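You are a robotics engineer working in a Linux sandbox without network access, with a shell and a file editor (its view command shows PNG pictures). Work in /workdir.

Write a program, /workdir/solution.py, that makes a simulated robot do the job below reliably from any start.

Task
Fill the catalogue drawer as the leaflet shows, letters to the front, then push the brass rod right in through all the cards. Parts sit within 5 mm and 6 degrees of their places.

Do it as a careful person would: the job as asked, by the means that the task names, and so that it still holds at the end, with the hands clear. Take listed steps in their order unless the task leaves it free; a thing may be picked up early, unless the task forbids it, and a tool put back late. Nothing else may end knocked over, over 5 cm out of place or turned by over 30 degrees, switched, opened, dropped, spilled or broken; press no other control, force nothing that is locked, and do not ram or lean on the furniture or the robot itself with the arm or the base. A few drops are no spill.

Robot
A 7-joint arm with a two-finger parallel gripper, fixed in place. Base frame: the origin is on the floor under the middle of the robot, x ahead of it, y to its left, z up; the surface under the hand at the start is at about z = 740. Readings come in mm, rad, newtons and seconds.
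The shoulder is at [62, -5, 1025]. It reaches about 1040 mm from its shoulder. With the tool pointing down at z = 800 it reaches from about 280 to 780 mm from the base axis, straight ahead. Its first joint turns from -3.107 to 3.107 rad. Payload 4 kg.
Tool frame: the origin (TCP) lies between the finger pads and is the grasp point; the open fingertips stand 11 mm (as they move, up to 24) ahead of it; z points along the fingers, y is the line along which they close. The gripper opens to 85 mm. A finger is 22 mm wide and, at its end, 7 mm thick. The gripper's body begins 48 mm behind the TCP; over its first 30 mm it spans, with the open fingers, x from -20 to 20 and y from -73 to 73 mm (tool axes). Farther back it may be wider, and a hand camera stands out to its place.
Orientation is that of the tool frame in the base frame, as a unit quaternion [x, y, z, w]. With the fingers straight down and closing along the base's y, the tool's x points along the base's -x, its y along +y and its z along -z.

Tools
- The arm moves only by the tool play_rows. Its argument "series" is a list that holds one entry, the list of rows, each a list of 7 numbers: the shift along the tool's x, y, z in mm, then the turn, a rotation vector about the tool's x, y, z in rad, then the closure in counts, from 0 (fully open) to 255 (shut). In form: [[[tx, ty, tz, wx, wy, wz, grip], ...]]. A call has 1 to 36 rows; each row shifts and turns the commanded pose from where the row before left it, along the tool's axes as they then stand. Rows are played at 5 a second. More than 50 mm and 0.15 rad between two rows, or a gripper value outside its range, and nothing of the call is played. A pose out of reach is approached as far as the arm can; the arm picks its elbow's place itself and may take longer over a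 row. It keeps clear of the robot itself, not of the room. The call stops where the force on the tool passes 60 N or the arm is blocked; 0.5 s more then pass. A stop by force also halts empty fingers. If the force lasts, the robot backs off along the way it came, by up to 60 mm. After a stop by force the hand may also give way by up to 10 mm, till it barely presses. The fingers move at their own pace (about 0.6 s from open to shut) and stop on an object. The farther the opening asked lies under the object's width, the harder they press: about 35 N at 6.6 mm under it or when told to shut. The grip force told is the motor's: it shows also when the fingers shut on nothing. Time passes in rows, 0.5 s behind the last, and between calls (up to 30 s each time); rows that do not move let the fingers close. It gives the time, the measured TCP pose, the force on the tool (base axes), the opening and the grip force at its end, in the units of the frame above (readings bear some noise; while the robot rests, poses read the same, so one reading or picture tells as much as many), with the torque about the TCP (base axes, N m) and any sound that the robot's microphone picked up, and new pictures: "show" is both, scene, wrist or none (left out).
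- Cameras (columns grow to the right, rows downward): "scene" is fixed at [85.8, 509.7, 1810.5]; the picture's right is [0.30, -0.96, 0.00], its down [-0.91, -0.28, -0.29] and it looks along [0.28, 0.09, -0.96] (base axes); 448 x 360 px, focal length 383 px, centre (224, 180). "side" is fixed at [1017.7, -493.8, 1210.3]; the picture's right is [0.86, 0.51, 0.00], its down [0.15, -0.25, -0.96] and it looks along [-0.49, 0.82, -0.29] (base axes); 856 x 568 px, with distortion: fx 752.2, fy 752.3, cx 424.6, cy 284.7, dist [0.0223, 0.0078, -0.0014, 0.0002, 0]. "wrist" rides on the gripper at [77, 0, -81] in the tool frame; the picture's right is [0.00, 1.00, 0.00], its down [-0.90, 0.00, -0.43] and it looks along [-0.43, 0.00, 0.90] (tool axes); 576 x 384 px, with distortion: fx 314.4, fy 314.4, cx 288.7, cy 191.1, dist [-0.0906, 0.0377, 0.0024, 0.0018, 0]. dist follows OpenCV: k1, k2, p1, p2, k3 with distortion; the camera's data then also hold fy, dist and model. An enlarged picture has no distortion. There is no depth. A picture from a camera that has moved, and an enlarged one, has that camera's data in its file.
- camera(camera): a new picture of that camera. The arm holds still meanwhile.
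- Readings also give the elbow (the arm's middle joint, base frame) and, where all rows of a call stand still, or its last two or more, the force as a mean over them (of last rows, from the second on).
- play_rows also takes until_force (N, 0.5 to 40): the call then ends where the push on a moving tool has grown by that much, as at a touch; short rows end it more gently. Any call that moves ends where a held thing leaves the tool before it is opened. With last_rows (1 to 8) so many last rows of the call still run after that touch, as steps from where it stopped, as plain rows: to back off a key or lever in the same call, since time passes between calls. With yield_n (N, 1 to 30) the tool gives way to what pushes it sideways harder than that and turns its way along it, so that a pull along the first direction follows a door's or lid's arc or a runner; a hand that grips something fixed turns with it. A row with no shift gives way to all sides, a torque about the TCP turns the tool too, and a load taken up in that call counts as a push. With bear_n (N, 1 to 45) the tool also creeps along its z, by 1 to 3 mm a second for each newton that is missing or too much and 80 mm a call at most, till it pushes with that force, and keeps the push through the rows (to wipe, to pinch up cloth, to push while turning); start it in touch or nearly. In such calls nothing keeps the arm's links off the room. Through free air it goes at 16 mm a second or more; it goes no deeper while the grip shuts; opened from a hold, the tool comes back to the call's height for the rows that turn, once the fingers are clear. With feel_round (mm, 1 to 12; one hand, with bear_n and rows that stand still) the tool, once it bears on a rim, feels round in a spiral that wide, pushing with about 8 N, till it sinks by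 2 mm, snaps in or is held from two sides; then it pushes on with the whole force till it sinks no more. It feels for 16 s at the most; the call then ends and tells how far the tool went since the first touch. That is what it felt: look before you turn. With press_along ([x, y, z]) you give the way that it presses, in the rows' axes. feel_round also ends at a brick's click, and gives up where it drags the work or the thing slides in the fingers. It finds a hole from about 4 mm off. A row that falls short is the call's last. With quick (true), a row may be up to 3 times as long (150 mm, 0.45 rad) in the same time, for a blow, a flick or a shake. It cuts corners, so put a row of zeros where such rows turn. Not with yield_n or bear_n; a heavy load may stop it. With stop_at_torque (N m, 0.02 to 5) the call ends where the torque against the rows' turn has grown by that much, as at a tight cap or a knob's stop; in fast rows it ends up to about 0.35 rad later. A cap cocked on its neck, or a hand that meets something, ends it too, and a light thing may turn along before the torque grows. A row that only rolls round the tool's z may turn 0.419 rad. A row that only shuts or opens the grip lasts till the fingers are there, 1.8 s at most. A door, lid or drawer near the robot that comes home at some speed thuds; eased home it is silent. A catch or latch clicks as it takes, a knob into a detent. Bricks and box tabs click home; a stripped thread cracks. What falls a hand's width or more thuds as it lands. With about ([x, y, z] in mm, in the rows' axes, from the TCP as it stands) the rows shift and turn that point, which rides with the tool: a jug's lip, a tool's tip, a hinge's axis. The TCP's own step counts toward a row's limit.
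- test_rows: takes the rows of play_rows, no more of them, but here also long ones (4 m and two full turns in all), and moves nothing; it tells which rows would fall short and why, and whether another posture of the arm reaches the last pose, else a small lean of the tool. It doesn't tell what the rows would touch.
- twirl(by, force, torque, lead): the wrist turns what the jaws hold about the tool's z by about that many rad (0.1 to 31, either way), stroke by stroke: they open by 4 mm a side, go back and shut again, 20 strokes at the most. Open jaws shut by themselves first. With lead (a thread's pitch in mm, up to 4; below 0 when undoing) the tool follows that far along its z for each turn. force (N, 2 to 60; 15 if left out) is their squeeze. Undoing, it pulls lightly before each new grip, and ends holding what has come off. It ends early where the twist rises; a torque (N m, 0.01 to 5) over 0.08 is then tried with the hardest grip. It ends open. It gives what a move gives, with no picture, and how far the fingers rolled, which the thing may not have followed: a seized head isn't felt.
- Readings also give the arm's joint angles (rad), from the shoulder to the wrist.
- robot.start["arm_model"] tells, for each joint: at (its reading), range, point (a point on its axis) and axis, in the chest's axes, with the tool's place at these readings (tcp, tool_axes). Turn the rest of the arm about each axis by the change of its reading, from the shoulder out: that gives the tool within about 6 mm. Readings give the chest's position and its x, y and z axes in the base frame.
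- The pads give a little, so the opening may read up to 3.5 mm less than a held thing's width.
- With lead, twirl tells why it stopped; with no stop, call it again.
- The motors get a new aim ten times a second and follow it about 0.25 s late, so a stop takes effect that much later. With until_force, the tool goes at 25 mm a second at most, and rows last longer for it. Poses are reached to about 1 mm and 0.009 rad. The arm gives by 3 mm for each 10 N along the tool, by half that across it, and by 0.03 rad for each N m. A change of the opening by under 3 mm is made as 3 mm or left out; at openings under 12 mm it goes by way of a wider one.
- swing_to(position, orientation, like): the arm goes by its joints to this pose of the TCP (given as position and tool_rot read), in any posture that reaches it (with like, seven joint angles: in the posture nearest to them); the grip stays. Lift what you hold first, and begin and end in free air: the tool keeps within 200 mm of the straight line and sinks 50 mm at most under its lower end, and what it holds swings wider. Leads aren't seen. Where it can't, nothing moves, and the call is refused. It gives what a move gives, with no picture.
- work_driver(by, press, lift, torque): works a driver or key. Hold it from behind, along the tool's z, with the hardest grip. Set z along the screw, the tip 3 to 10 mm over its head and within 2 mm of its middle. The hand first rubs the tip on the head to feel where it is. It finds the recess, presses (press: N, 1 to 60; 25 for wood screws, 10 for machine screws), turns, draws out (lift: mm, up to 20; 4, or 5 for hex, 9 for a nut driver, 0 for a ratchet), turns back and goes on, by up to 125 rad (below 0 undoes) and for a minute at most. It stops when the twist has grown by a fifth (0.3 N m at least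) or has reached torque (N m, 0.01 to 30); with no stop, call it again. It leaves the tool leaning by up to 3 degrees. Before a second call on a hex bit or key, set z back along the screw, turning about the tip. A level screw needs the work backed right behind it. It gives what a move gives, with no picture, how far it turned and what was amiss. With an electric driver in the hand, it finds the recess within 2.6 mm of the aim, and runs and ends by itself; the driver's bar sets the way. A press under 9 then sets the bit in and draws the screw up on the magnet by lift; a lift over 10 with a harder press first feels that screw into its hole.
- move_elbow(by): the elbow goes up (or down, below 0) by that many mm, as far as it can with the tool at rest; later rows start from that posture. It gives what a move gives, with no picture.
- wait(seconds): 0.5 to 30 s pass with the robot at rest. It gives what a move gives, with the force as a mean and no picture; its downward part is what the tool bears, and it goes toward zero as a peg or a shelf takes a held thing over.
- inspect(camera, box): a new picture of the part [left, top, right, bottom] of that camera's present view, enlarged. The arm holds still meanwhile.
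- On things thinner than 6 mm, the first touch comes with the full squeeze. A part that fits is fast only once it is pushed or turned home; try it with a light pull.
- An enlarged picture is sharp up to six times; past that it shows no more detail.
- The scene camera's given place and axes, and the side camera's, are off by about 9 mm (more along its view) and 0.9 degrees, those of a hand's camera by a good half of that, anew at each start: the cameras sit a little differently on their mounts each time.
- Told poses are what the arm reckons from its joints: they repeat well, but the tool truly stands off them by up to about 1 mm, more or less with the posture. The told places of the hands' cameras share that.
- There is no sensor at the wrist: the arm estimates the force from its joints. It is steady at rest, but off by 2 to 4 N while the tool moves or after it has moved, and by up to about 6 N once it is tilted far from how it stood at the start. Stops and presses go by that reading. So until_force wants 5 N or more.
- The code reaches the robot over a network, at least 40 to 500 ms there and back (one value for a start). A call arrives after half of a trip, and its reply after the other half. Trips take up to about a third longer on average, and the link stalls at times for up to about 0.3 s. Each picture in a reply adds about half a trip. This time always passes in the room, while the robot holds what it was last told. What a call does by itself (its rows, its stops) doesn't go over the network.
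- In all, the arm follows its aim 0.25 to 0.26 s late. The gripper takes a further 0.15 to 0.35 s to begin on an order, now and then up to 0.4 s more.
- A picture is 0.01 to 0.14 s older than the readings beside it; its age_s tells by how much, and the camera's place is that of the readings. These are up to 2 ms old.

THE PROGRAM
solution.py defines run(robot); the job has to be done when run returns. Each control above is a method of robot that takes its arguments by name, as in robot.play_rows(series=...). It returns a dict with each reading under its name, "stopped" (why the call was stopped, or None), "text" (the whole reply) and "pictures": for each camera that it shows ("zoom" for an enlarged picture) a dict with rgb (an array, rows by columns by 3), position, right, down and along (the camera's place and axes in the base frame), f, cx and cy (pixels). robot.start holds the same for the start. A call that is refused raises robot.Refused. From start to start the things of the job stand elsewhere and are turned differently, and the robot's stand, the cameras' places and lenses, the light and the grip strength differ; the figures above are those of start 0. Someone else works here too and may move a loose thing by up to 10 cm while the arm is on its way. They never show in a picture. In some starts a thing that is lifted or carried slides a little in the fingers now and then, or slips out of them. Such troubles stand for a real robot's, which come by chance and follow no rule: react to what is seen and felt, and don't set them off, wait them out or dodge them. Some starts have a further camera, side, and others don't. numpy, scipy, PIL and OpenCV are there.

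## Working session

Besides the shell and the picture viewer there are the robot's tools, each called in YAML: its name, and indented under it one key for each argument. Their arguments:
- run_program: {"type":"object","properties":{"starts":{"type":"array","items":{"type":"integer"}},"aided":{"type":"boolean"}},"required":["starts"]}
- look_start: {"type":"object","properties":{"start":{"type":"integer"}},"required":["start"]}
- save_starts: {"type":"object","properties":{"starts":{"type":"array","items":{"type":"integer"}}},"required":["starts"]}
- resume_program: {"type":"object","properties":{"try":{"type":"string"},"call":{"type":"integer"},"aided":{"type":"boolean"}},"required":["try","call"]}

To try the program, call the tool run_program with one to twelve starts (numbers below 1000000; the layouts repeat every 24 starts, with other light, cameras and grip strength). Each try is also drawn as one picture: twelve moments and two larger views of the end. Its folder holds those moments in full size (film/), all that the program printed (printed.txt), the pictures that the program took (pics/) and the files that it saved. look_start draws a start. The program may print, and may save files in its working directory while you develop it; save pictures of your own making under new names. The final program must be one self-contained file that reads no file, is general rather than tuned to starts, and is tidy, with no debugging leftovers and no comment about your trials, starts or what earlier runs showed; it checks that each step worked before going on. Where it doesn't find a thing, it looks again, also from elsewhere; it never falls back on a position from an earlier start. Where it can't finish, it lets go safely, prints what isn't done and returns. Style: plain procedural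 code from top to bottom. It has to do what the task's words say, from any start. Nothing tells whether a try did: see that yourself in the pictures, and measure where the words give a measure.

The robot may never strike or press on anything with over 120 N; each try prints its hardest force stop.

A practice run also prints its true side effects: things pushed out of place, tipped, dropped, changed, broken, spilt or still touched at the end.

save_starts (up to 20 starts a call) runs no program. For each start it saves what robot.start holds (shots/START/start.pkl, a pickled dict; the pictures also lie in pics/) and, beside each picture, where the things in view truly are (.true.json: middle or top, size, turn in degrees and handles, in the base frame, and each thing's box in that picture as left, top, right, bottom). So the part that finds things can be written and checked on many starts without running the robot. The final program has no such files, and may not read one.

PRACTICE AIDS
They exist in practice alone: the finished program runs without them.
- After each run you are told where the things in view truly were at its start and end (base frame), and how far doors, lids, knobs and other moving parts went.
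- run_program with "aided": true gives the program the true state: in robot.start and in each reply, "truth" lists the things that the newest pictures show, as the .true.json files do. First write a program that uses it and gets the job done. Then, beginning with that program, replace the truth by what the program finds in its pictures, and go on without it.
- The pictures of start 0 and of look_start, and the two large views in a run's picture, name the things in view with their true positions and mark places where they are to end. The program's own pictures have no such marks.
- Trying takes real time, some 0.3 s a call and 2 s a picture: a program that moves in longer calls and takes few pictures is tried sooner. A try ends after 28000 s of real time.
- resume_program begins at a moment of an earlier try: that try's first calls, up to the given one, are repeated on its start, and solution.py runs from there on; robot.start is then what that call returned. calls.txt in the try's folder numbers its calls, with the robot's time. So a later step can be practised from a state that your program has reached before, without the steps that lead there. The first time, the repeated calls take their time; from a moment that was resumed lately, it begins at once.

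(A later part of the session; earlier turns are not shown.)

```bash
cd /workdir; cat src/35_search.py src/40_table.py src/50_plan.py
```

```text
# ---------------------------------------------------------------- finding things

def edge_field(image, faint=0.04):
    """Each pixel's edge as a complex number: twice its direction as the angle, its clearness (0 to 1) as the size."""
    logs = np.log(image + 14)
    grey = logs.mean(2)
    tensor, power = 0, 0
    for layer in (0.55 * grey, logs[..., 0] - logs[..., 1], logs[..., 2] - logs[..., 1]):
        slope = cv2.Sobel(layer, cv2.CV_32F, 1, 0) / 8 + 1j * cv2.Sobel(layer, cv2.CV_32F, 0, 1) / 8
        tensor, power = tensor + slope ** 2, power + np.abs(slope) ** 2
    return (tensor / (power + faint ** 2)).astype(np.complex64)


def shift_search(pictures, name, scene, reach=21.0, swing=6.0):
    """Slide and turn a resting thing to where its edges meet the pictures' best."""
    R, p = scene[name]
    shifts = np.arange(-reach, reach + 0.1, 1.5)
    shifts = np.stack(np.meshgrid(shifts, shifts, [0.0]), -1).reshape(-1, 3)
    angles = np.arange(-swing, swing + 0.1, 1.5)
    score = np.zeros((len(angles), len(shifts)))
    for picture in pictures:
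        origin = eye(picture)[1]
        points, ways, _ = outline(name, (R, p), origin)
        shown = np.flatnonzero(visible(picture, points, scene))[::2]
        if len(shown) < 4:
            continue
        points, ways = points[shown], ways[shown]
        scale = picture["f"] / np.linalg.norm(p - origin)
        shrink = min(1.0, 1.1 / scale)
        field = edge_field(cv2.resize(picture["image"], None, fx=shrink, fy=shrink, interpolation=cv2.INTER_AREA))
        field = np.pad(field, 1)
        for index, angle in enumerate(angles):
            turned = at((turn("z", angle), p), points - p)
            along = project(picture, turned + ways @ turn("z", angle).T) - project(picture, turned)
            along = along[:, 0] + 1j * along[:, 1]
            pixels = ((project(picture, turned + shifts[:, None]) + 0.5) * shrink + 1).astype(int)
            found = field[np.clip(pixels[..., 1], 0, field.shape[0] - 1), np.clip(pixels[..., 0], 0, field.shape[1] - 1)]
            score[index] -= (found * np.conj(along / np.abs(along)) ** 2).real.sum(1)
    index, best = np.unravel_index(score.argmax(), score.shape)
    if score.max() > 0:
        scene[name] = turn("z", angles[index]) @ R, p + shifts[best]



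def tints(colours):
    logs = np.log(colours + 4.0)
    return logs - logs[..., 1:2] * [1, 0, 1]


def colour_error(pictures, name, scene, unseen=12.0):
    """How ill the thing's colours suit the pictures: about 1 where they do, and 12 at worst."""
    errors = []
    for picture in pictures:
        rows, slacks = [], []
        for points, normal, tint, slack in SHAPES[name]["patches"]:
            points, normal = at(scene[name], points), scene[name][0] @ normal
            sight = eye(picture)[1] - points[0]
            if sight @ normal < 0.17 * np.linalg.norm(sight):
                continue
            shown = visible(picture, points + 0.3 * normal, scene)
            if shown.mean() >= 0.5:
                seen = np.median(colours_at(picture, project(picture, points[shown])[None])[0], axis=0)
                shade = 1 - normal[2]
                rows.append(tints(seen) - tint - shade * np.array([0.08, -0.55, -0.08]))
                slacks.append(slack * (1 + 0.7 * shade))
        if len(rows) > 1:
            rows, slacks = np.array(rows), np.array(slacks)
            rows[:, 1] -= np.median(rows[slacks < 1.5 * slacks.min(), 1])
            shadow = np.interp(eye(picture)[1][2] - TABLE, [230, 300], [1, 0])
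            spread = np.array([0.1, 0.16, 0.11]) + shadow * np.array([0.06, 0.45, 0.07])
            errors += list(np.minimum(((rows / np.outer(slacks, spread)) ** 2).sum(1), 12))
    return np.mean(errors) if errors else unseen


def lies(name, fallen):
    """The ways in which a thing may rest: its axes, and its origin's height over the table or a board."""
    if name == "drawer":
        return [(np.eye(3), 0.0)]
    if name == "rod":
        return [(np.eye(3), 16.0)] + [(turn("x", -ROD_SAG), 5.2)] * fallen
    half = (FOLLOWER_THICK if name == "follower" else PACK_THICK) / 2
    ways = [(np.eye(3), 0.0), (turn("x", -90), half), (turn("x", 90), half),
            (turn("y", -90), HALF_WIDE), (turn("y", 90), HALF_WIDE)]
    return ways if fallen else ways[:2 if name == "follower" else 1]


def top_view(picture, corner, size, height, scene):
    """The picture laid flat on a level plane, CELL mm a pixel, and the part of it that the scene leaves open."""
    cells = np.stack([*np.meshgrid(*(corner[k] + CELL * np.arange(size) for k in (0, 1))),
                      np.full((size, size), height)], -1)
    scale = picture["f"] / (eye(picture)[1][2] - TABLE)
    soft = {"image": cv2.GaussianBlur(picture["image"], (0, 0), 0.3 * CELL * scale)}
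    sparse = cells[1::3, 1::3]
    shown = visible(picture, sparse.reshape(-1, 3), scene).reshape(sparse.shape[:2]).astype(np.uint8)
    shown = cv2.resize(cv2.erode(shown, None), (size, size), interpolation=cv2.INTER_NEAREST)
    return colours_at(soft, project(picture, cells)), shown > 0


def top_lines(name, pose):
    """A thing's level lines as seen from above: their points, 1 along x or -1 along y, and their worth."""
    points, ways, numbers = outline(name, pose, 5000 * UP, 12)
    upper = ~behind(5000 * UP, points, pose, SHAPES[name]["boxes"]) & (points[:, 2] > 0.28 * points[:, 2].max())
    lines = [(points[upper & (numbers == number)], 1.0) for number in set(numbers[upper])]
    lines = [line for line in lines if np.ptp(line[0][:, :2], axis=0).max() > 10]
    lines += [(at(pose, np.linspace(start, end, count)), -1.0) for start, end, count in SHAPES[name].get("plain", [])]
    return [(line, 1 if np.ptp(line[:, 0]) > np.ptp(line[:, 1]) else -1, worth) for line, worth in lines]


def proposals(picture, name, lie, scene, count=14):
    """Poses in which the thing's upper edges, seen from above, lie on edges of the picture."""
    R, lift = lie
    lines = top_lines(name, (R, lift * UP))
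    levels = [12 * round(line[0][:, 2].mean() / 12) for line in lines]
    view, camera = eye(picture)
    reach = min(560.0, 1.2 * (camera[2] - TABLE))
    corner, size, pad = (camera + view[:, 2] * (camera[2] - TABLE))[:2] - reach, int(2 * reach / CELL), int(160 / CELL)
    fields = {}
    for level in set(levels):
        image, shown = top_view(picture, corner, size, TABLE + 6 + level, scene)
        field = (edge_field(image, 0.025) * shown).view(np.float32).reshape(size, size, 2)
        fields[level] = np.pad(cv2.GaussianBlur(field, (0, 0), 0.7), ((pad, pad), (pad, pad), (0, 0)))
    best, best_yaw = np.zeros((size, size), np.float32), np.zeros((size, size))
    for yaw in range(0, 360 if name in ("drawer", "rod") else 180, 2 if name == "rod" else 3):
        double = np.radians(2 * yaw)
        along = {level: field @ np.float32([-np.cos(double), -np.sin(double)]) for level, field in fields.items()}
        score = np.zeros((size, size), np.float32)
        for (points, way, worth), level in zip(lines, levels):
            offsets = np.round(points @ turn("z", yaw).T / CELL).astype(int) + pad
            total = sum(along[level][y:y + size, x:x + size] for x, y, _ in offsets)
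            score += worth * np.sqrt(np.maximum(way * total, 0))
        best_yaw[score > best] = yaw
        best = np.maximum(best, score)
    middle = R @ np.mean(np.reshape(SHAPES[name]["boxes"][0], (3, 2)), axis=1) * [1, 1, 0]
    found = []
    for _ in range(count):
        row, column = np.unravel_index(best.argmax(), best.shape)
        about = turn("z", best_yaw[row, column])
        place = np.r_[corner + CELL * np.array([column, row]), TABLE + 6 + lift]
        found.append((about @ R, place))
        if name not in ("drawer", "rod"):
            found.append((turn("z", 180) @ about @ R, place + 2 * about @ middle))
        cv2.circle(best, (int(column), int(row)), int(18 / CELL), 0, -1)
    return found


def merit(pictures, name, scene, play, reaches, unseen=12.0):
    """Fit the thing to the pictures and rate the result: over 0.4 for the real thing."""
    share, count = fit(pictures, scene, {name: play}, reaches)[name]
    arm['dbg'] = share, count, r1(colour_error(pictures, name, scene, unseen))  #dbg
    return share * count / (count + 12) - 0.07 * colour_error(pictures, name, scene, unseen)


def same_place(a, b):
    return np.linalg.norm(a[1] - b[1]) < 15 and angle_between(a[0], b[0]) < 10


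def glimpses(pictures, name, scene, fallen=False):
    """Poses that single pictures suggest, as (merit, pose, lift, picture), the likeliest first."""
    found = []
    for picture in pictures:
        for index, lie in enumerate(lies(name, fallen)):
            kind = ("red" if name in PACKS else name), index
            if kind not in picture:
                picture[kind] = proposals(picture, kind[0], lie, scene)
            for pose in picture[kind]:
                trial = {**scene, name: pose}
                if colour_error([picture], name, trial) < 7:
                    worth = merit([picture], name, trial, LEVEL, (4, 3, 2, 1.5, 1))
                    found.append((worth, trial[name], lie[1], picture))
    return sorted(found, key=lambda item: -item[0])


def along_sight(picture, pose, height):
    """The pose, moved along the camera's line of sight to this height."""
    sight = pose[1] - eye(picture)[1]
    return pose[0], pose[1] + sight * (height - pose[1][2]) / sight[2]


def candidates(pictures, name, scene, fallen=False):
    """Poses that all the pictures bear out, as (merit, pose), the likeliest first."""
    found, seen = [], []
    for _, pose, lift, picture in glimpses(pictures, name, scene, fallen):
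        if len(seen) == 8 or any(same_place(pose, other) for other in seen):
            continue
        seen.append(pose)
        results = []
        for support in (TABLE,) if name == "drawer" else (TABLE, BOARD):
            trial = {**scene, name: along_sight(picture, pose, support + lift)}
            results.append((merit(pictures, name, trial, RESTING, (4, 3, 2, 1.5, 1)), trial[name]))
        found.append(max(results, key=lambda item: item[0]))
    return sorted(found, key=lambda item: -item[0])


# ---------------------------------------------------------------- the table top

def cell_of(points):
    """Row and column of the chart's cell under each point."""
    cells = np.clip(np.round((points[..., :2] - SHOULDER[:2]) / CHART_CELL).astype(int) + CHART_HALF, 0, 2 * CHART_HALF)
    return cells[..., 1], cells[..., 0]


def paint(chart, points, value):
    """Fill the outline of the points, as seen from above."""
    cv2.fillConvexPoly(chart, cv2.convexHull(np.int32(np.column_stack(cell_of(points)[::-1]))), float(value))


def corners(box, pose):
    return at(pose, lattice(box[0:2], box[2:4], box[4:6]))


def extent(name, pose):
    return np.vstack([corners(box, pose) for box in SHAPES[name]["boxes"]])


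def distance_from(mask):
    return cv2.distanceTransform((~mask).astype(np.uint8), cv2.DIST_L2, 5) * CHART_CELL


def shrunk(mask, size):
    """The mask without those parts that are too narrow for a disc of this radius."""
    return distance_from(distance_from(~mask) > size) <= size


def inside_outline(mask):
    filled = np.zeros(mask.shape, np.uint8)
    return cv2.fillConvexPoly(filled, cv2.convexHull(cv2.findNonZero(mask.astype(np.uint8))), 1) > 0


def largest_part(mask):
    _, labels, sizes, _ = cv2.connectedComponentsWithStats(mask.astype(np.uint8), connectivity=4)
    return labels == 1 + np.argmax(np.r_[sizes[1:, cv2.CC_STAT_AREA], 0])


def chart_table(pictures):
    """Chart the bare green top, the low things on it, the leaflet and the limits of the room."""
    steps = CHART_CELL * np.arange(-CHART_HALF, CHART_HALF + 1)
    cells = lattice(SHOULDER[0] + steps, SHOULDER[1] + steps, [TABLE])
    shape = (len(steps), len(steps))
    warmth = np.full(shape, np.inf)
    for picture in pictures:
        tint = tints(colours_at(picture, project(picture, cells).reshape(*shape, 2)))
        shown = visible(picture, cells, things).reshape(shape)
        warmth[shown] = np.minimum(warmth, tint @ [1, 0, 0.35] + (tint[..., 1] > 5.48))[shown]
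    seen = np.isfinite(warmth)
    round_drawer = warmth[cell_of(at(things["drawer"], lattice([-95, -88, 88, 95], range(-90, 90, 10), [0])))]
    green = warmth < np.percentile(np.minimum(round_drawer, 9), 35) + 0.075
    under, boards = np.zeros(shape, np.uint8), np.zeros(shape, np.uint8)
    for name, pose in things.items():
        points = extent(name, pose)
        if points[:, 2].min() < TABLE + 3:
            paint(under, points, 1)
        elif name in PACKS:
            paint(boards, corners((-170, 170, -48, 48, 0, 0), pose), 1)
    green = shrunk(green, 5)
    beside = (distance_from(under > 0) < 10) | (~seen & (distance_from(under > 0) < 40) & (boards == 0))
    free = largest_part(~shrunk(~(green | beside), 11))
    top = inside_outline(free & green)
    leaflet = largest_part(seen & ~free & (boards == 0) & (distance_from(~top) > 20))
    leaflet = inside_outline(leaflet | (seen & ~free & (distance_from(leaflet) < 20)))
    far = np.hypot(*np.meshgrid(steps, steps))
    front = cells[(top & (far < far[top].min() + 12)).ravel()].mean(0) - SHOULDER
    room = np.zeros(shape, np.uint8)
    edge = cells[(distance_from(top) < 25).ravel()]
    paint(room, np.vstack([edge, edge - front]), 1)
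    room = (room > 0) | (far < 450)
    relief = np.where(free, TABLE, TABLE + 32.0) + np.minimum(2.5 * distance_from(~leaflet), 260)
    table.update(free=free, clutter=shrunk(top & ~free, 11), relief=np.where(room, relief, 3000).astype(np.float32))


def relief_with(scene):
    """The height of the table and of the things on it, each a little enlarged."""
    relief = table["relief"].copy()
    parts = [corners(box, pose) for name, pose in scene.items() for box in SHAPES[name]["boxes"]]
    for points in sorted(parts, key=lambda points: points[:, 2].max()):
        paint(relief, points, points[:, 2].max())
    return cv2.dilate(np.maximum(relief, table["relief"]), None)


def finger_points(width):
    inner, tip = width / 2, tip_ahead(width)
    points = np.vstack([lattice([-11, 0, 11], [inner, inner + 7], [tip]),
                        lattice([-11, 0, 11], [inner, inner + 12.5], [tip - 7, tip - 21, tip - 35])])
    return np.vstack([points, points * [1, -1, 1]])


def body_points(width):
    """Points on the rest of the hand: links, camera, the box opposite it and the wrist."""
    inner, round_ = width / 2, np.radians(np.arange(0, 360, 45))
    return np.vstack([lattice([-19, 19], np.linspace(-inner - 27, inner + 27, 7), [tip_ahead(width) - 44]),
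                      lattice([-20, 20], [-min(inner + 45, 73), min(inner + 45, 73)], [-58]),
                      lattice([-20, 20], [-28, -9, 9, 28], [-48]),
                      lattice([60, 72, 84, 96], [-28, -9, 9, 28], [-68]), lattice([-58], [-28, -9, 9, 28], [-72, -110]),
                      *(np.column_stack([50 * np.cos(round_), 50 * np.sin(round_), [z] * 8]) for z in (-110, -310))])


def spare_height(poses, points, relief):
    """For one or many poses of the hand: how far the lowest of its points stays above the relief."""
    points = points @ np.swapaxes(poses[0], -1, -2) + poses[1][..., None, :]
    return (points[..., 2] - relief[cell_of(points)]).min(-1)


def spare_reach(poses):
    """For one or many poses of the hand: how far, in mm, the arm stays from its limits."""
    fingers = poses[0][..., 2]
    wrist = poses[1] - WRIST_BACK * fingers - SHOULDER
    far = np.linalg.norm(wrist, axis=-1)
    drop = np.arccos(np.clip((far ** 2 + FOREARM ** 2 - UPPER_ARM ** 2) / (2 * far * FOREARM), -1, 1))
    slope, side = np.arcsin(wrist[..., 2] / far) - drop, np.arctan2(wrist[..., 1], wrist[..., 0])
    forearm = np.stack([np.cos(slope) * np.cos(side), np.cos(slope) * np.sin(side), np.sin(slope)], -1)
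    bend = np.degrees(np.arccos(np.clip((forearm * fingers).sum(-1), -1, 1)))
    return np.minimum(np.minimum(722 - far, far - 255), 4 * (117 - bend))


# ---------------------------------------------------------------- planning

def grip_pose(R, contact, depth, width):
    """The hand's pose with its fingertips this far past the contact, once it has shut to this width."""
    return R, np.array(contact, float) + (depth - tip_ahead(width)) * R[:, 2]


def push_pose(face, height):
    """In the drawer's frame: the open fingers' edges against a pack's back, this far above the floor."""
    R = hand_axes(-90, 13)
    return R, np.array([0, face, FLOOR + height]) - R @ [-11, 0, tip_ahead(50)]


def rod_grip(lying=False):
    """In the rod's frame: the shaft in the fingertips, and the camera on the side of the rod's tip."""
    pitch, depth = (ROD_SAG, 3.6) if lying else (10, 11)
    return grip_pose(hand_axes(-90, -pitch), (0, ROD_HALF - 91, 0), depth, 5)


def knob_push(depth):
    """In the drawer's frame: the shut fingers' edges against the knob of a rod that is this far in."""
    R = hand_axes(-90, -3)
    return R, np.array([0, FRONT_OUT + depth - 2 * ROD_HALF, 6]) - R @ [11, 0, tip_ahead(0)]


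def rod_at(depth):
    """In the drawer's frame: the rod with its tip this far in."""
    return np.eye(3), np.array([0, FRONT_OUT + depth - ROD_HALF, HOLE_HIGH])


def without(name):
    return {other: pose for other, pose in things.items() if other != name}


def chain_all(poses, pose):
    return poses[0] @ pose[0], poses[0] @ pose[1] + poses[1]


def drawer_margins(poses):
    """For many poses of the drawer: the least room, in mm, that any later step would have."""
    def least(chart, points):
        return chart[cell_of(points @ np.swapaxes(poses[0], 1, 2) + poses[1][:, None])].min(1)

    body = lattice(np.linspace(-75.5, 75.5, 9), np.linspace(FRONT_OUT, BACK_OUT, 11), [0])
    lane = lattice([0], np.arange(FRONT_OUT - 250, FRONT_OUT, 10), [0])
    push = chain_all(poses, push_pose(FRONT_IN + 5 * PACK_THICK + 22, 10))
    room = distance_from(~table["free"]) - 3 * distance_from(table["free"])
    return np.min([least(room, body) - 6, least(distance_from(table["clutter"]), lane) - 28,
                   spare_reach(push), spare_reach(chain_all(poses, knob_push(50))) - 15,
                   spare_height(push, body_points(50), relief_with({})) / 2.5], axis=0)


def drawer_place():
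    """A place for the drawer with room and reach for every step, and its margin in mm."""
    middle = azimuth(things["drawer"][1])
    choices = lattice(middle + np.arange(-20, 20.1, 1), np.arange(440, 621, 8), np.arange(-44, 45, 4))
    side, far, skew = choices.T
    places = np.column_stack([SHOULDER[0] + far * np.cos(np.radians(side)), SHOULDER[1] + far * np.sin(np.radians(side)),
                              np.full(len(far), TABLE)])
    axes = Rotation.from_rotvec(np.outer(np.radians(side + skew - 90), UP)).as_matrix()
    margins = drawer_margins((axes, places))
    best = np.argmax(np.minimum(margins, 20) - 0.05 * np.abs(skew) + 0.02 * far)
    return (axes[best], places[best]), margins[best]


def drawer_grip(goal):
    """The best way to hold the drawer by a side wall, both where it stands and at the goal."""
    choices = [(heading, pitch, x, y) for heading in (-90, 90) for pitch in (-20, -10, 0, 10, 20)
               for x in (-67.5, 67.5) for y in (-35, -15, 10, 35)]
    poses = [grip_pose(hand_axes(heading, pitch), (x, y, RIM), 30, 8) for heading, pitch, x, y in choices]
    ways = (tuple(np.array(part) for part in zip(*poses)), np.full(len(poses), 35), np.full(len(poses), 8),
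            np.array([abs(y + 15) / 25 for _, _, _, y in choices]))
    costs, bare = 0, relief_with(without("drawer"))
    for pose in (things["drawer"], goal):
        rolls = [nearest_angle(bearing(pose[0][:, 0]) + choice[0] - azimuth(pose[1]) - 180) for choice in choices]
        costs = costs + grip_costs(ways, pose, (relief_with({**things, "drawer": pose}), bare)) + np.abs(rolls) / 60
    if np.isinf(costs.min()):
        raise Trouble("the drawer stands where the hand cannot take it")
    return poses[np.argmin(costs)]


def drawer_route(goal):
    """Where on its way to the goal the drawer is best turned, and how high it has to be lifted."""
    start, relief = things["drawer"], relief_with(without("drawer"))
    body = lattice(np.linspace(-78, 78, 14), np.linspace(FRONT_OUT - 3, BACK_OUT + 3, 17), [0])
    swing = nearest_angle(bearing(goal[0][:, 0]) - bearing(start[0][:, 0]))
    angles = np.linspace(0, swing if abs(swing) < 120 else 360, 37)
    routes = []
    for pivot in np.linspace(start[1], goal[1], 9):
        poses = ([(start[0], p) for p in np.linspace(start[1], pivot, 8)]
                 + [(turn("z", angle) @ start[0], pivot) for angle in angles]
                 + [(goal[0], p) for p in np.linspace(pivot, goal[1], 8)])
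        heights = np.array([relief[cell_of(at(pose, body))] for pose in poses]) - TABLE
        routes.append((heights.max() + heights.mean(), pivot, min(heights.max() + 10, 125)))
    return min(routes, key=lambda route: route[0])[1:]


def place_in_drawer(name):
    """In the drawer's frame: where a pack or the follower belongs."""
    index = list(PACKS).index(name) if name in PACKS else len(PACKS)
    half = (PACK_THICK if name in PACKS else FOLLOWER_THICK) / 2
    return np.eye(3), np.array([0, FRONT_IN + index * PACK_THICK + half, FLOOR])


def grips(name):
    """The ways to hold a pack or the follower: poses in its frame, openings, held widths and costs."""
    half, high = (PACK_THICK / 2, PACK_HIGH) if name in PACKS else (FOLLOWER_THICK / 2, FOLLOWER_HIGH)
    ways = []
    for pitch in range(-60, 61, 5):
        sine, cosine = abs(np.sin(np.radians(pitch))), np.cos(np.radians(pitch))
        if name == "follower":
            ways += [(grip_pose(hand_axes(heading, pitch), (0, 0, 93), 12 if abs(pitch) < 35 else 7, 22), 45, 22,
                      0.3 * abs(np.sin(np.radians(heading + 90)))) for heading in range(0, 360, 15)]
        for heading, x in ((heading, x) for heading in (0, 180) for x in (-38, 0, 38)):
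            R = hand_axes(heading, pitch)
            if name in PACKS:
                deep = 29 if PACKS[name][0] else 25
                ways.append((grip_pose(R, (x, 0, high - deep + 11 * sine + 10 * cosine), 10, 22), 50, 22, abs(x) / 15))
            for side, lowest in ((side, lowest) for side in (-90, 90) for lowest in (3, 14.5) if lowest < half):
                contact = turn("x", side) @ [x, 0, lowest + 11 * sine - half] + [0, 0, high / 2]
                ways.append((grip_pose(turn("x", side) @ R, contact, 0, high), 85, high, 1 + abs(x) / 40 + lowest / 15))
    body, top = np.reshape(SHAPES[name]["boxes"][0], (3, 2)), np.reshape(SHAPES[name]["boxes"][-1], (3, 2))
    top[2, 0] = high

    def touches(box, points, margin):
        return ((points > box[:, 0] - margin) & (points < box[:, 1] + margin)).all(1).any()

    ways = [way for way in ways
            if not any(touches(box, at(way[0], body_points(way[2])[14:]), 6) for box in (body, top))
            and not (way[1] == 85 and touches(top, at(way[0], finger_points(way[2] + 2)), 7))]
    poses, openings, widths, costs = zip(*ways)
    return tuple(np.array(part) for part in zip(*poses)), np.array(openings), np.array(widths), np.array(costs)


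def grip_costs(ways, pose, relief, in_drawer=False):
    """What each way to hold a thing costs with the thing in this pose; infinite where it is not possible."""
    R, p = pose[0] @ ways[0][0], at(pose, ways[0][1])
    lean, reach = np.degrees(np.arccos(np.clip(-R[:, 2, 2], -1, 1))), spare_reach((R, p))
    costs = np.full(len(p), np.inf)
    for opening in set(ways[1]):
        some = np.flatnonzero((ways[1] == opening) & (lean < 61) & (reach > 6))
        if in_drawer and opening == 85:
            continue
        hands = R[some], p[some]
        fingers = spare_height(hands, finger_points(34 if in_drawer else opening - 1), relief[1])
        body = spare_height(hands, body_points(opening)[14 * in_drawer:], relief[0])
        clear = (body > 3) & ((fingers > 1) | (in_drawer and opening == 50))
        cost = (lean[some] / 30) ** 2 + 1.5 * np.exp(-reach[some] / 12) + 2 * np.exp(-np.maximum(body, 0) / 8)
        costs[some[clear]] = (cost + ways[3][some] / 2 + 5 * np.abs(R[some, 2, 1]))[clear]
    return costs


def resting_places(name, relief):
    """Poses in which a thing could be set down on the bare table."""
    room = distance_from(relief > TABLE + 1)
    spots = [SHOULDER * [1, 1, 0] + far * turn("z", side)[:, 0]
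             for far in range(440, 800, 30) for side in np.arange(-90, 150, 3.0)]
    places = []
    for R, lift in lies(name, True):
        outer = extent(name, (R, np.zeros(3)))
        low, high = outer.min(0), outer.max(0)
        under = lattice(np.linspace(low[0], high[0], 7), np.linspace(low[1], high[1], 7), [0])
        for yaw in range(0, 360, 15):
            places += [(turn("z", yaw) @ R, spot + (TABLE + lift) * UP) for spot in spots if room[cell_of(spot)] > 18
                       and room[cell_of(under @ turn("z", yaw).T + spot)].min() > 18]
    places.sort(key=lambda place: np.linalg.norm(place[1] - things[name][1]))
    return places[:2500]


def choose_grip(name):
    """How to take a thing next: the grip, the opening, the width, and a place to set it down if it needs a new grip."""
    ways = grips(name)
    relief = relief_with(without(name))
    relief = relief, np.where(relief == TABLE + 32, BOARD, relief)
    here = grip_costs(ways, things[name], relief)
    direct = to_go = grip_costs(ways, chain(things["drawer"], place_in_drawer(name)), relief, True)
    rest = None
    if (here + direct).min() > 6:
        places = resting_places(name, relief[0])
        costs = np.array([grip_costs(ways, place, relief) + np.linalg.norm(place[1] - things[name][1]) / 300
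                          for place in places]).reshape(-1, len(here))
        for _ in range(2 if places else 0):
            via = costs + (costs + to_go).min(1, keepdims=True) + 4
            to_go = np.minimum(direct, via.min(0))
    best = np.argmin(here + to_go)
    if np.isinf(here[best] + to_go[best]):
        raise Trouble(f"the {name} lies where the hand cannot take it")
    if to_go[best] < direct[best]:
        rest = places[np.argmin(via[:, best])]
    log('  grip', name, 'cost', r1(here[best]), r1(to_go[best]), r1(direct[best]), 'open', ways[1][best], 'lean', r1(np.degrees(np.arccos(-(things[name][0] @ ways[0][0][best])[2, 2]))), 'rest', rest and (r1(rest[1], 0), r1(rest[0][:, 2])))  #dbg
    return (ways[0][0][best], ways[0][1][best]), ways[1][best], ways[2][best], rest
```

```bash
cd /workdir; cat src/60_look.py; cat dev/dbg.py dev/off.py mk mkr
```

```text
# ---------------------------------------------------------------- looking

def look_at(robot, target, views, distance):
    """Pictures of a place; a view is a heading, counted from the way out from the robot, and a slant."""
    pictures = []
    for heading, slant in views:
        pose = overhead(viewpoint(target, azimuth(target) + heading, slant, distance))
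        travel(robot, pose, width=None if held else 85)
        pictures.append(snap(robot))
    return pictures


def survey(robot, far=570.0, heading=180, slant=-20):
    """Pictures of the whole working area, which the fixed camera is aimed at."""
    pictures, sides = [], table["bearing"] + np.array([-33.0, -4.0, 25.0])
    for side in sides[::-1] if azimuth(arm["aim"][1]) > table["bearing"] else sides:
        target = np.r_[(SHOULDER + far * turn("z", side)[:, 0])[:2], TABLE]
        pictures += look_at(robot, target, [(heading, slant)], 490)
    return pictures


def calibrate(robot):
    """Find the drawer, and from several views of it how the hand camera sits on its mount."""
    pictures = []
    for view in SURVEYS:
        pictures += survey(robot, *view)
        found = glimpses(pictures, "drawer", {})
        if found and found[0][0] > 0.5:
            break
    else:
        raise Trouble("the drawer was not found")
    drawer = along_sight(found[0][3], found[0][1], TABLE)
    across = turn("z", azimuth(drawer[1]))
    for side, heading in ((1, 100), (-1, 260)):
        pictures += look_at(robot, drawer[1] + across @ [-70, 110 * side, 0], [(heading, 15)], 400)
    rows, places = [np.hstack([np.eye(3) / 8, np.zeros((3, 2))])], [np.zeros(3)]
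    for picture in pictures:
        trial = {"drawer": drawer}
        shift_search([picture], "drawer", trial, 30)
        if merit([picture], "drawer", trial, LEVEL, (6, 4, 3, 2, 1.5, 1)) > 0.55:
            rows.append(np.hstack([eye(picture)[0], -np.eye(3)[:, :2]]) / 2)
            places.append((TABLE * UP - trial["drawer"][1]) / 2)
    if len(rows) > 2:
        solved = np.linalg.lstsq(np.vstack(rows), np.concatenate(places), rcond=None)[0]
        mount[:3] += solved[:3]
        drawer = drawer[0], np.r_[solved[3:], TABLE]
    things["drawer"] = drawer
    if fit(pictures, things, {"drawer": RESTING}, (8, 6, 5, 4, 3, 2, 1.5, 1, 1), True)["drawer"][0] < 0.6:
        raise Trouble("the views of the drawer do not agree")
    log('calibrated', r1(mount[:3]), r1(mount[3:] * 1e3), len(rows))  #dbg
    return [{key: value for key, value in picture.items() if isinstance(key, str)} for picture in pictures]


def find_near(robot, name, place, distance):
    """Look for a thing round a place, from three sides. True if it is there."""
    target = np.r_[place[:2], TABLE + 30]
    pictures = look_at(robot, target, [(110, 10), (180, -22), (250, 10)], distance)
    for fallen in (False, True):
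        found = candidates(pictures, name, things, fallen)
        log('  near', name, fallen, [(r1(w, 2), r1(p[1], 0), r1(bearing(p[0][:, 0]), 0)) for w, p in found[:3]])  #dbg
        if found and found[0][0] > 0.5:
            things[name] = found[0][1]
            return True
    return False


def find(robot, name, pictures=()):
    """Look for a thing where it was last seen, then all over the table."""
    if name in things and find_near(robot, name, things.pop(name)[1], 330):
        return
    for view in SURVEYS:
        pictures, tried = pictures or survey(robot, *view), []
        for fallen in (False, True):
            found = candidates(pictures, name, things, fallen)
            log('  wide', name, fallen, [(r1(w, 2), r1(p[1], 0)) for w, p in found[:3]])  #dbg
            for worth, pose in found[:2]:
                if worth > 0.33 and all(np.linalg.norm(pose[1] - place) > 60 for place in tried):
                    tried.append(pose[1])
                    if find_near(robot, name, pose[1], 290):
                        return
        pictures = ()
    raise Trouble(f"the {name} was not found")


def take_stock(robot):
    """Find the drawer, the packs and, if it shows, the follower, and chart the table."""
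    pictures = calibrate(robot)
    for name in [*PACKS, "follower"]:
        found = candidates(pictures, name, things)
        log(' stock', name, [(r1(w, 2), r1(p[1], 0), r1(bearing(p[0][:, 0]), 0)) for w, p in found[:2]])  #dbg
        if found and found[0][0] > 0.58:
            things[name] = found[0][1]
    fit(pictures, things, {name: RESTING for name in things}, (2, 1.5, 1, 1), True)
    for name in PACKS:
        if name not in things:
            find(robot, name, pictures)
    chart_table(pictures)


def still_there(picture, name, scene):
    """Place a resting thing anew from one picture. True if it shows about where it was."""
    trials = [dict(scene), dict(scene)]
    shift_search([picture], name, trials[1])
    worths = [merit([picture], name, trial, RESTING, (3, 2, 1.5, 1, 1), 1) for trial in trials]
    log('  there', name, r1(worths, 2), arm['dbg'], rel(scene[name], trials[np.argmax(worths)][name]))  #dbg
    if max(worths) > 0.35:
        scene[name] = trials[np.argmax(worths)][name]
    return max(worths) > 0.35


def in_hand(picture, name):
    """Find out how far the held thing has slid or turned between the pads. True if it shows."""
    down = local((arm["pose"][0], np.zeros(3)), -UP) * [1, 0, 1]
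    play = BY_KNOB if name == "follower" else PINCHED
    best = -9, None
    for slid, turned in ((slid, turned) for slid in (0, 7, 14, 21) for turned in (0, -6, 6, -13, 13)):
        start = chain((turn("y", turned), slid * down / np.linalg.norm(down)), held[name])
        trial = {**things, name: chain(arm["pose"], start)}
        worth = merit([picture], name, trial, play, (5, 4, 3, 2, 1.5, 1, 1), 1) - 0.002 * (slid + abs(turned))
        if worth > best[0]:
            best = worth, trial[name]
    log('  in hand', name, r1(best[0], 2), rel(held[name], chain(inverse(arm["pose"]), best[1])))  #dbg
    if best[0] > 0.25:
        held[name], picture["carried"][name] = chain(inverse(arm["pose"]), best[1]), best[1]
    return best[0] > 0.25


def shaft_point(picture, pose, along):
    """A point of the rod's axis, from the shaft's place and width in an enlarged picture; None if it is unclear."""
    across = np.arange(-4.2, 4.21, 0.03)
    strip = lattice(across, along + np.linspace(-1.5, 1.5, 25), [0]).reshape(25, -1, 3)
    pixels = project(picture, at(pose, strip))
    if pixels[..., 1].min() < 2 or pixels[..., 1].max() > len(picture["image"]) - 3:
        return None
    yellow = tints(colours_at(picture, pixels).mean(0)) @ [1, 0, -1]
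    slope, across = yellow[4:] - yellow[:-4], across[2:-2]
    edges = []
    for way in (1, -1):
        rise, places = way * slope[::way], across[::way]
        peak = np.argmax(rise[:len(rise) * 2 // 5])
        foot = np.flatnonzero(rise[:peak] < rise[peak] / 2)
        if rise[peak] < 0.12 or not len(foot):
            return None
        edges.append(np.interp(rise[peak] / 2, rise[foot[-1]:foot[-1] + 2], places[foot[-1]:foot[-1] + 2]))
    origin = eye(picture)[1]
    return origin + (at(pose, [np.mean(edges), along, 0]) - origin) * 5.11 / np.ptp(edges)


def rod_in_hand(robot):
    """Find out how the held rod's free end lies; the camera sees it only from above."""
    pose, points = chain(arm["pose"], held["rod"]), []
    for middle in (48, 68, 88):
        picture = snap(robot, 6, at(pose, [0, middle, 0]))
        points += [shaft_point(picture, pose, along) for along in middle + np.arange(-9, 9.1, 3)]
    points = local(pose, np.reshape([point for point in points if point is not None], (-1, 3)))
    log('  shaft', r1(points.T))  #dbg
    if len(points) < 8:
        return
    rise, height = theilslopes(points[:, 2], points[:, 1] - ROD_HALF, method="joint")[:2]
    drift, side = theilslopes(points[:, 0], points[:, 1] - ROD_HALF, method="joint")[:2]
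    if abs(np.median(points[:, 2])) < 1.5:
        rise = height = 0.0
    R = turn("z", -np.degrees(drift)) @ turn("x", np.degrees(rise))
    log('  rod tip', r1([side, height]), r1(np.degrees([drift, rise])))  #dbg
    held["rod"] = chain(held["rod"], (R, [side, ROD_HALF, height] - ROD_HALF * R[:, 1]))

# ---- dev only
import pickle as _pk
_N=[0]
def log(*a):
    s=f"[{len(_LOG)}] "+' '.join(map(str,a)); open('log.txt','a').write(s+'\n') if 'loadrun' not in globals() else print(s)
    if any(k in s for k in ('NOT','short')): print(s[:90])
def r1(x,n=1): return np.round(x,n).tolist()
def rel(a,b):
    R,p=chain(inverse(a),b); return r1(p),r1(np.degrees(Rotation.from_matrix(R).as_rotvec()))
def overlay(pic,scene,tag,k=1.5):
    im=cv2.resize(np.clip(pic['image'],0,255).astype(np.uint8),None,fx=k,fy=k,interpolation=cv2.INTER_CUBIC)
    for n in scene:
        P,_,_=outline(n,scene[n],eye(pic)[1]); P=P[visible(pic,P,scene)]
        for u in project(pic,P): cv2.circle(im,tuple(int(v) for v in (u+.5)*k),1,(0,255,255),-1)
    _N[0]+=1; cv2.imwrite(f'ov{_N[0]:03d}_{tag}.png',im[:,:,::-1])
def flat_pose(x,y,z,yaw): return turn("z",yaw),np.array([x,y,z],float)
def truth_of(reply):
    out={}
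    for t in reply.get('truth',[]):
        n=t['name']; c=np.array(t['centre'])
        n={'catalogue drawer':'drawer','follower block':'follower','brass rod':'rod'}.get(n,n.replace(' card pack',''))
        if n in PACKS or n=='drawer' or (n=='follower' and t['tilt']==0):
            out[n]=flat_pose(c[0],c[1],t['foot_top_z'][0],t['yaw'])
    return out
def side(robot,P,z,cam='side'):
    c=robot.start['pictures'].get(cam) or robot.camera(camera=cam)['pictures'][cam]; H,W=c['rgb'].shape[:2]
    d=np.array(P)-c['position']; u=c['cx']+c['f']*(d@c['right'])/(d@c['along']); v=c['cy']+c['f']*(d@c['down'])/(d@c['along'])
    u=np.clip(u,W/2/z,W-W/2/z); v=np.clip(v,H/2/z,H-H/2/z)
    return robot.inspect(camera=cam,box=[float(x) for x in(u-W/2/z,v-H/2/z,u+W/2/z,v+H/2/z)])
_LOG=[]
_snap0=snap
def snap(robot,*a,**k):
    class W:
        def inspect(s,**kk): r=robot.inspect(**kk); s.truth=r.get('truth'); return r
    w=W(); p=_snap0(w,*a,**k); q=dict(p); q['truth']=w.truth; q['stowed']=list(stowed); q['time']=arm['reply']['time']; q['image']=np.clip(p['image']+.5,0,255).astype(np.uint8); q['things']=dict(things); q['mount']=mount.copy()
    import sys; q['by']=sys._getframe(1).f_code.co_name
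    _LOG.append(1); _pk.dump(q,open(f'snap{len(_LOG):03d}.pkl','wb')); return p
def swivel(reply):
    w=at(arm['pose'],[0,0,-WRIST_BACK])-SHOULDER; e=np.array(reply['elbow'])-SHOULDER; u=w/np.linalg.norm(w); e=e-u*(e@u); up=UP-u*u[2]
    return round(float(np.degrees(np.arctan2(np.cross(up,e)@u,up@e))))
_note0=note; _CALLS=[0]; _TRACE=[]
def note(reply):
    _note0(reply); _TRACE.append(f"{reply['time']:.1f} sw {swivel(reply)} st {stretch(arm['pose']):.0f} q {r1(reply['joint angles'],2)} p {r1(arm['pose'][1],0)} w {reply['width']} F {r1(arm['force'])} {reply['stopped'] or ''} {reply.get('sound') or ''}")
    open('trace.txt','a').write(_TRACE[-1]+'\n'); arm['reply']={k:v for k,v in reply.items() if k not in('pictures','truth')}; return reply
def save_state(tag):
    _pk.dump(dict(things=things,mount=mount,table=table,stowed=stowed,boxes=SHAPES['drawer']['boxes'],arm=arm,held=held),open(f'state_{tag}.pkl','wb')); log('STATE',tag,'time',arm['reply']['time'])
def load_state(robot,blob):
    import base64,zlib
    s=_pk.loads(zlib.decompress(base64.b64decode(blob))); things.update(s['things']); mount[:]=s['mount']; table.update(s['table']); stowed[:]=s['stowed']; SHAPES['drawer']['boxes']=s['boxes']; arm.update(s['arm']); held.update(s['held'])
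import glob,pickle,sys,os
import numpy as np
_src=''.join(open(f).read() for f in sorted(glob.glob('/workdir/src/*.py')))
exec(_src)
_d=open('/workdir/dev/dbg.py').read(); exec(_d[:_d.index('_LOG=[]')])
def loadrun(r):
    out=[]
    for f in sorted(glob.glob(glob.glob(f'/workdir/runs/{r}*')[0]+'/snap*.pkl')):
        p=pickle.load(open(f,'rb')); p['image']=p['image'].astype(np.float32); p.setdefault('carried',{}); out.append(p)
    return out
def drawn(pic,scene,k=1.0):
    im=cv2.resize(np.clip(pic['image'],0,255).astype(np.uint8),None,fx=k,fy=k,interpolation=cv2.INTER_CUBIC)
    for n in scene:
        P,_,_=outline(n,scene[n],eye(pic)[1]); P=P[visible(pic,P,scene)]
        for u in project(pic,P): cv2.circle(im,tuple(int(v) for v in (u+.5)*k),1,(0,255,255),-1)
    return im
def sheet(ims,cols,f='/workdir/pics/a.png'):
    H=max(i.shape[0] for i in ims);W=max(i.shape[1] for i in ims); M=np.zeros((-(-len(ims)//cols)*H,cols*W,3),np.uint8)
    for k,i in enumerate(ims): M[k//cols*H:k//cols*H+i.shape[0],k%cols*W:k%cols*W+i.shape[1]]=np.clip(i,0,255)
    cv2.imwrite(f,M[:,:,::-1])
def rect(pic,pose,o,u,v,U,V,k=4,grid=10,gain=1):
    a,b=np.meshgrid(np.arange(U[0],U[1],1/k)+.5/k,np.arange(V[1],V[0],-1/k)-.5/k)
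    P=at(pose,np.array(o)+a[...,None]*np.array(u)+b[...,None]*np.array(v))
    im=np.clip(colours_at(pic,project(pic,P))*gain,0,255).astype(np.uint8).copy()
    for x in range(int(np.ceil(U[0]/grid))*grid,int(U[1]),grid):
        for y in range(int(np.ceil(V[0]/grid))*grid,int(V[1]),grid):
            cv2.circle(im,(int((x-U[0])*k),int((V[1]-y)*k)),1 if x and y else 2,(0,255,255),-1)
    return im
def loadstart(s):
    r=f"{'013' if s<12 else '014'}_start{s}"; d=f'/workdir/runs/{r}'
    out=[]
    for f in sorted(glob.glob(d+'/snap*.pkl')):
        p=pickle.load(open(f,'rb')); p['image']=p['image'].astype(np.float32); p.setdefault('carried',{}); out.append(p)
    return out,pickle.load(open(d+'/truth.pkl','rb'))
def true_scene(T,s=None):
    out=truth_of({'truth':T.values()}); r=T['brass rod']; out['rod']=flat_pose(*r['centre'],r['yaw'])
    f=T['follower block']
    if f['tilt']:
        R=turn('z',f['yaw'])@turn('x',90 if s in (17,21) else -90); out['follower']=(R,np.array(f['centre'])-50*R[:,2])
    return out
_LOG=[]
def plot(x,ys,lo,hi,W=520,H=300):
    im=np.full((H,W,3),255,np.uint8); X=lambda v:(np.array(v)-x[0])/(x[-1]-x[0])*(W-1); Y=lambda v:(hi-np.array(v))/(hi-lo)*(H-1)
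    for g in range(int(np.ceil(x[0])),int(x[-1])+1): cv2.line(im,(int(X(g)),0),(int(X(g)),H),(220,220,220))
    for y,c in ys: cv2.polylines(im,[np.int32(np.c_[X(x),Y(y)])],False,c)
    cv2.putText(im,f'{lo}..{hi}',(3,12),0,.4,(0,0,0)); return im
#!/bin/bash
cd /workdir
if [ $# -eq 0 ]; then cat src/*.py | grep -v '#dbg$' > solution.py; else cat src/*.py "$@" > solution.py; fi
python -m py_compile solution.py
#!/bin/bash
# ./mkr RUN TAG devfile : embeds runs/RUN*/state_TAG.pkl as STATE
cd /workdir
python - <<P
import glob,zlib,base64
b=open(glob.glob('runs/$1*/state_$2.pkl')[0],'rb').read()
open('dev/_state.py','w').write('STATE='+repr(base64.b64encode(zlib.compress(b,9)))+'\n')
P
./mk dev/dbg.py dev/_state.py $3
```

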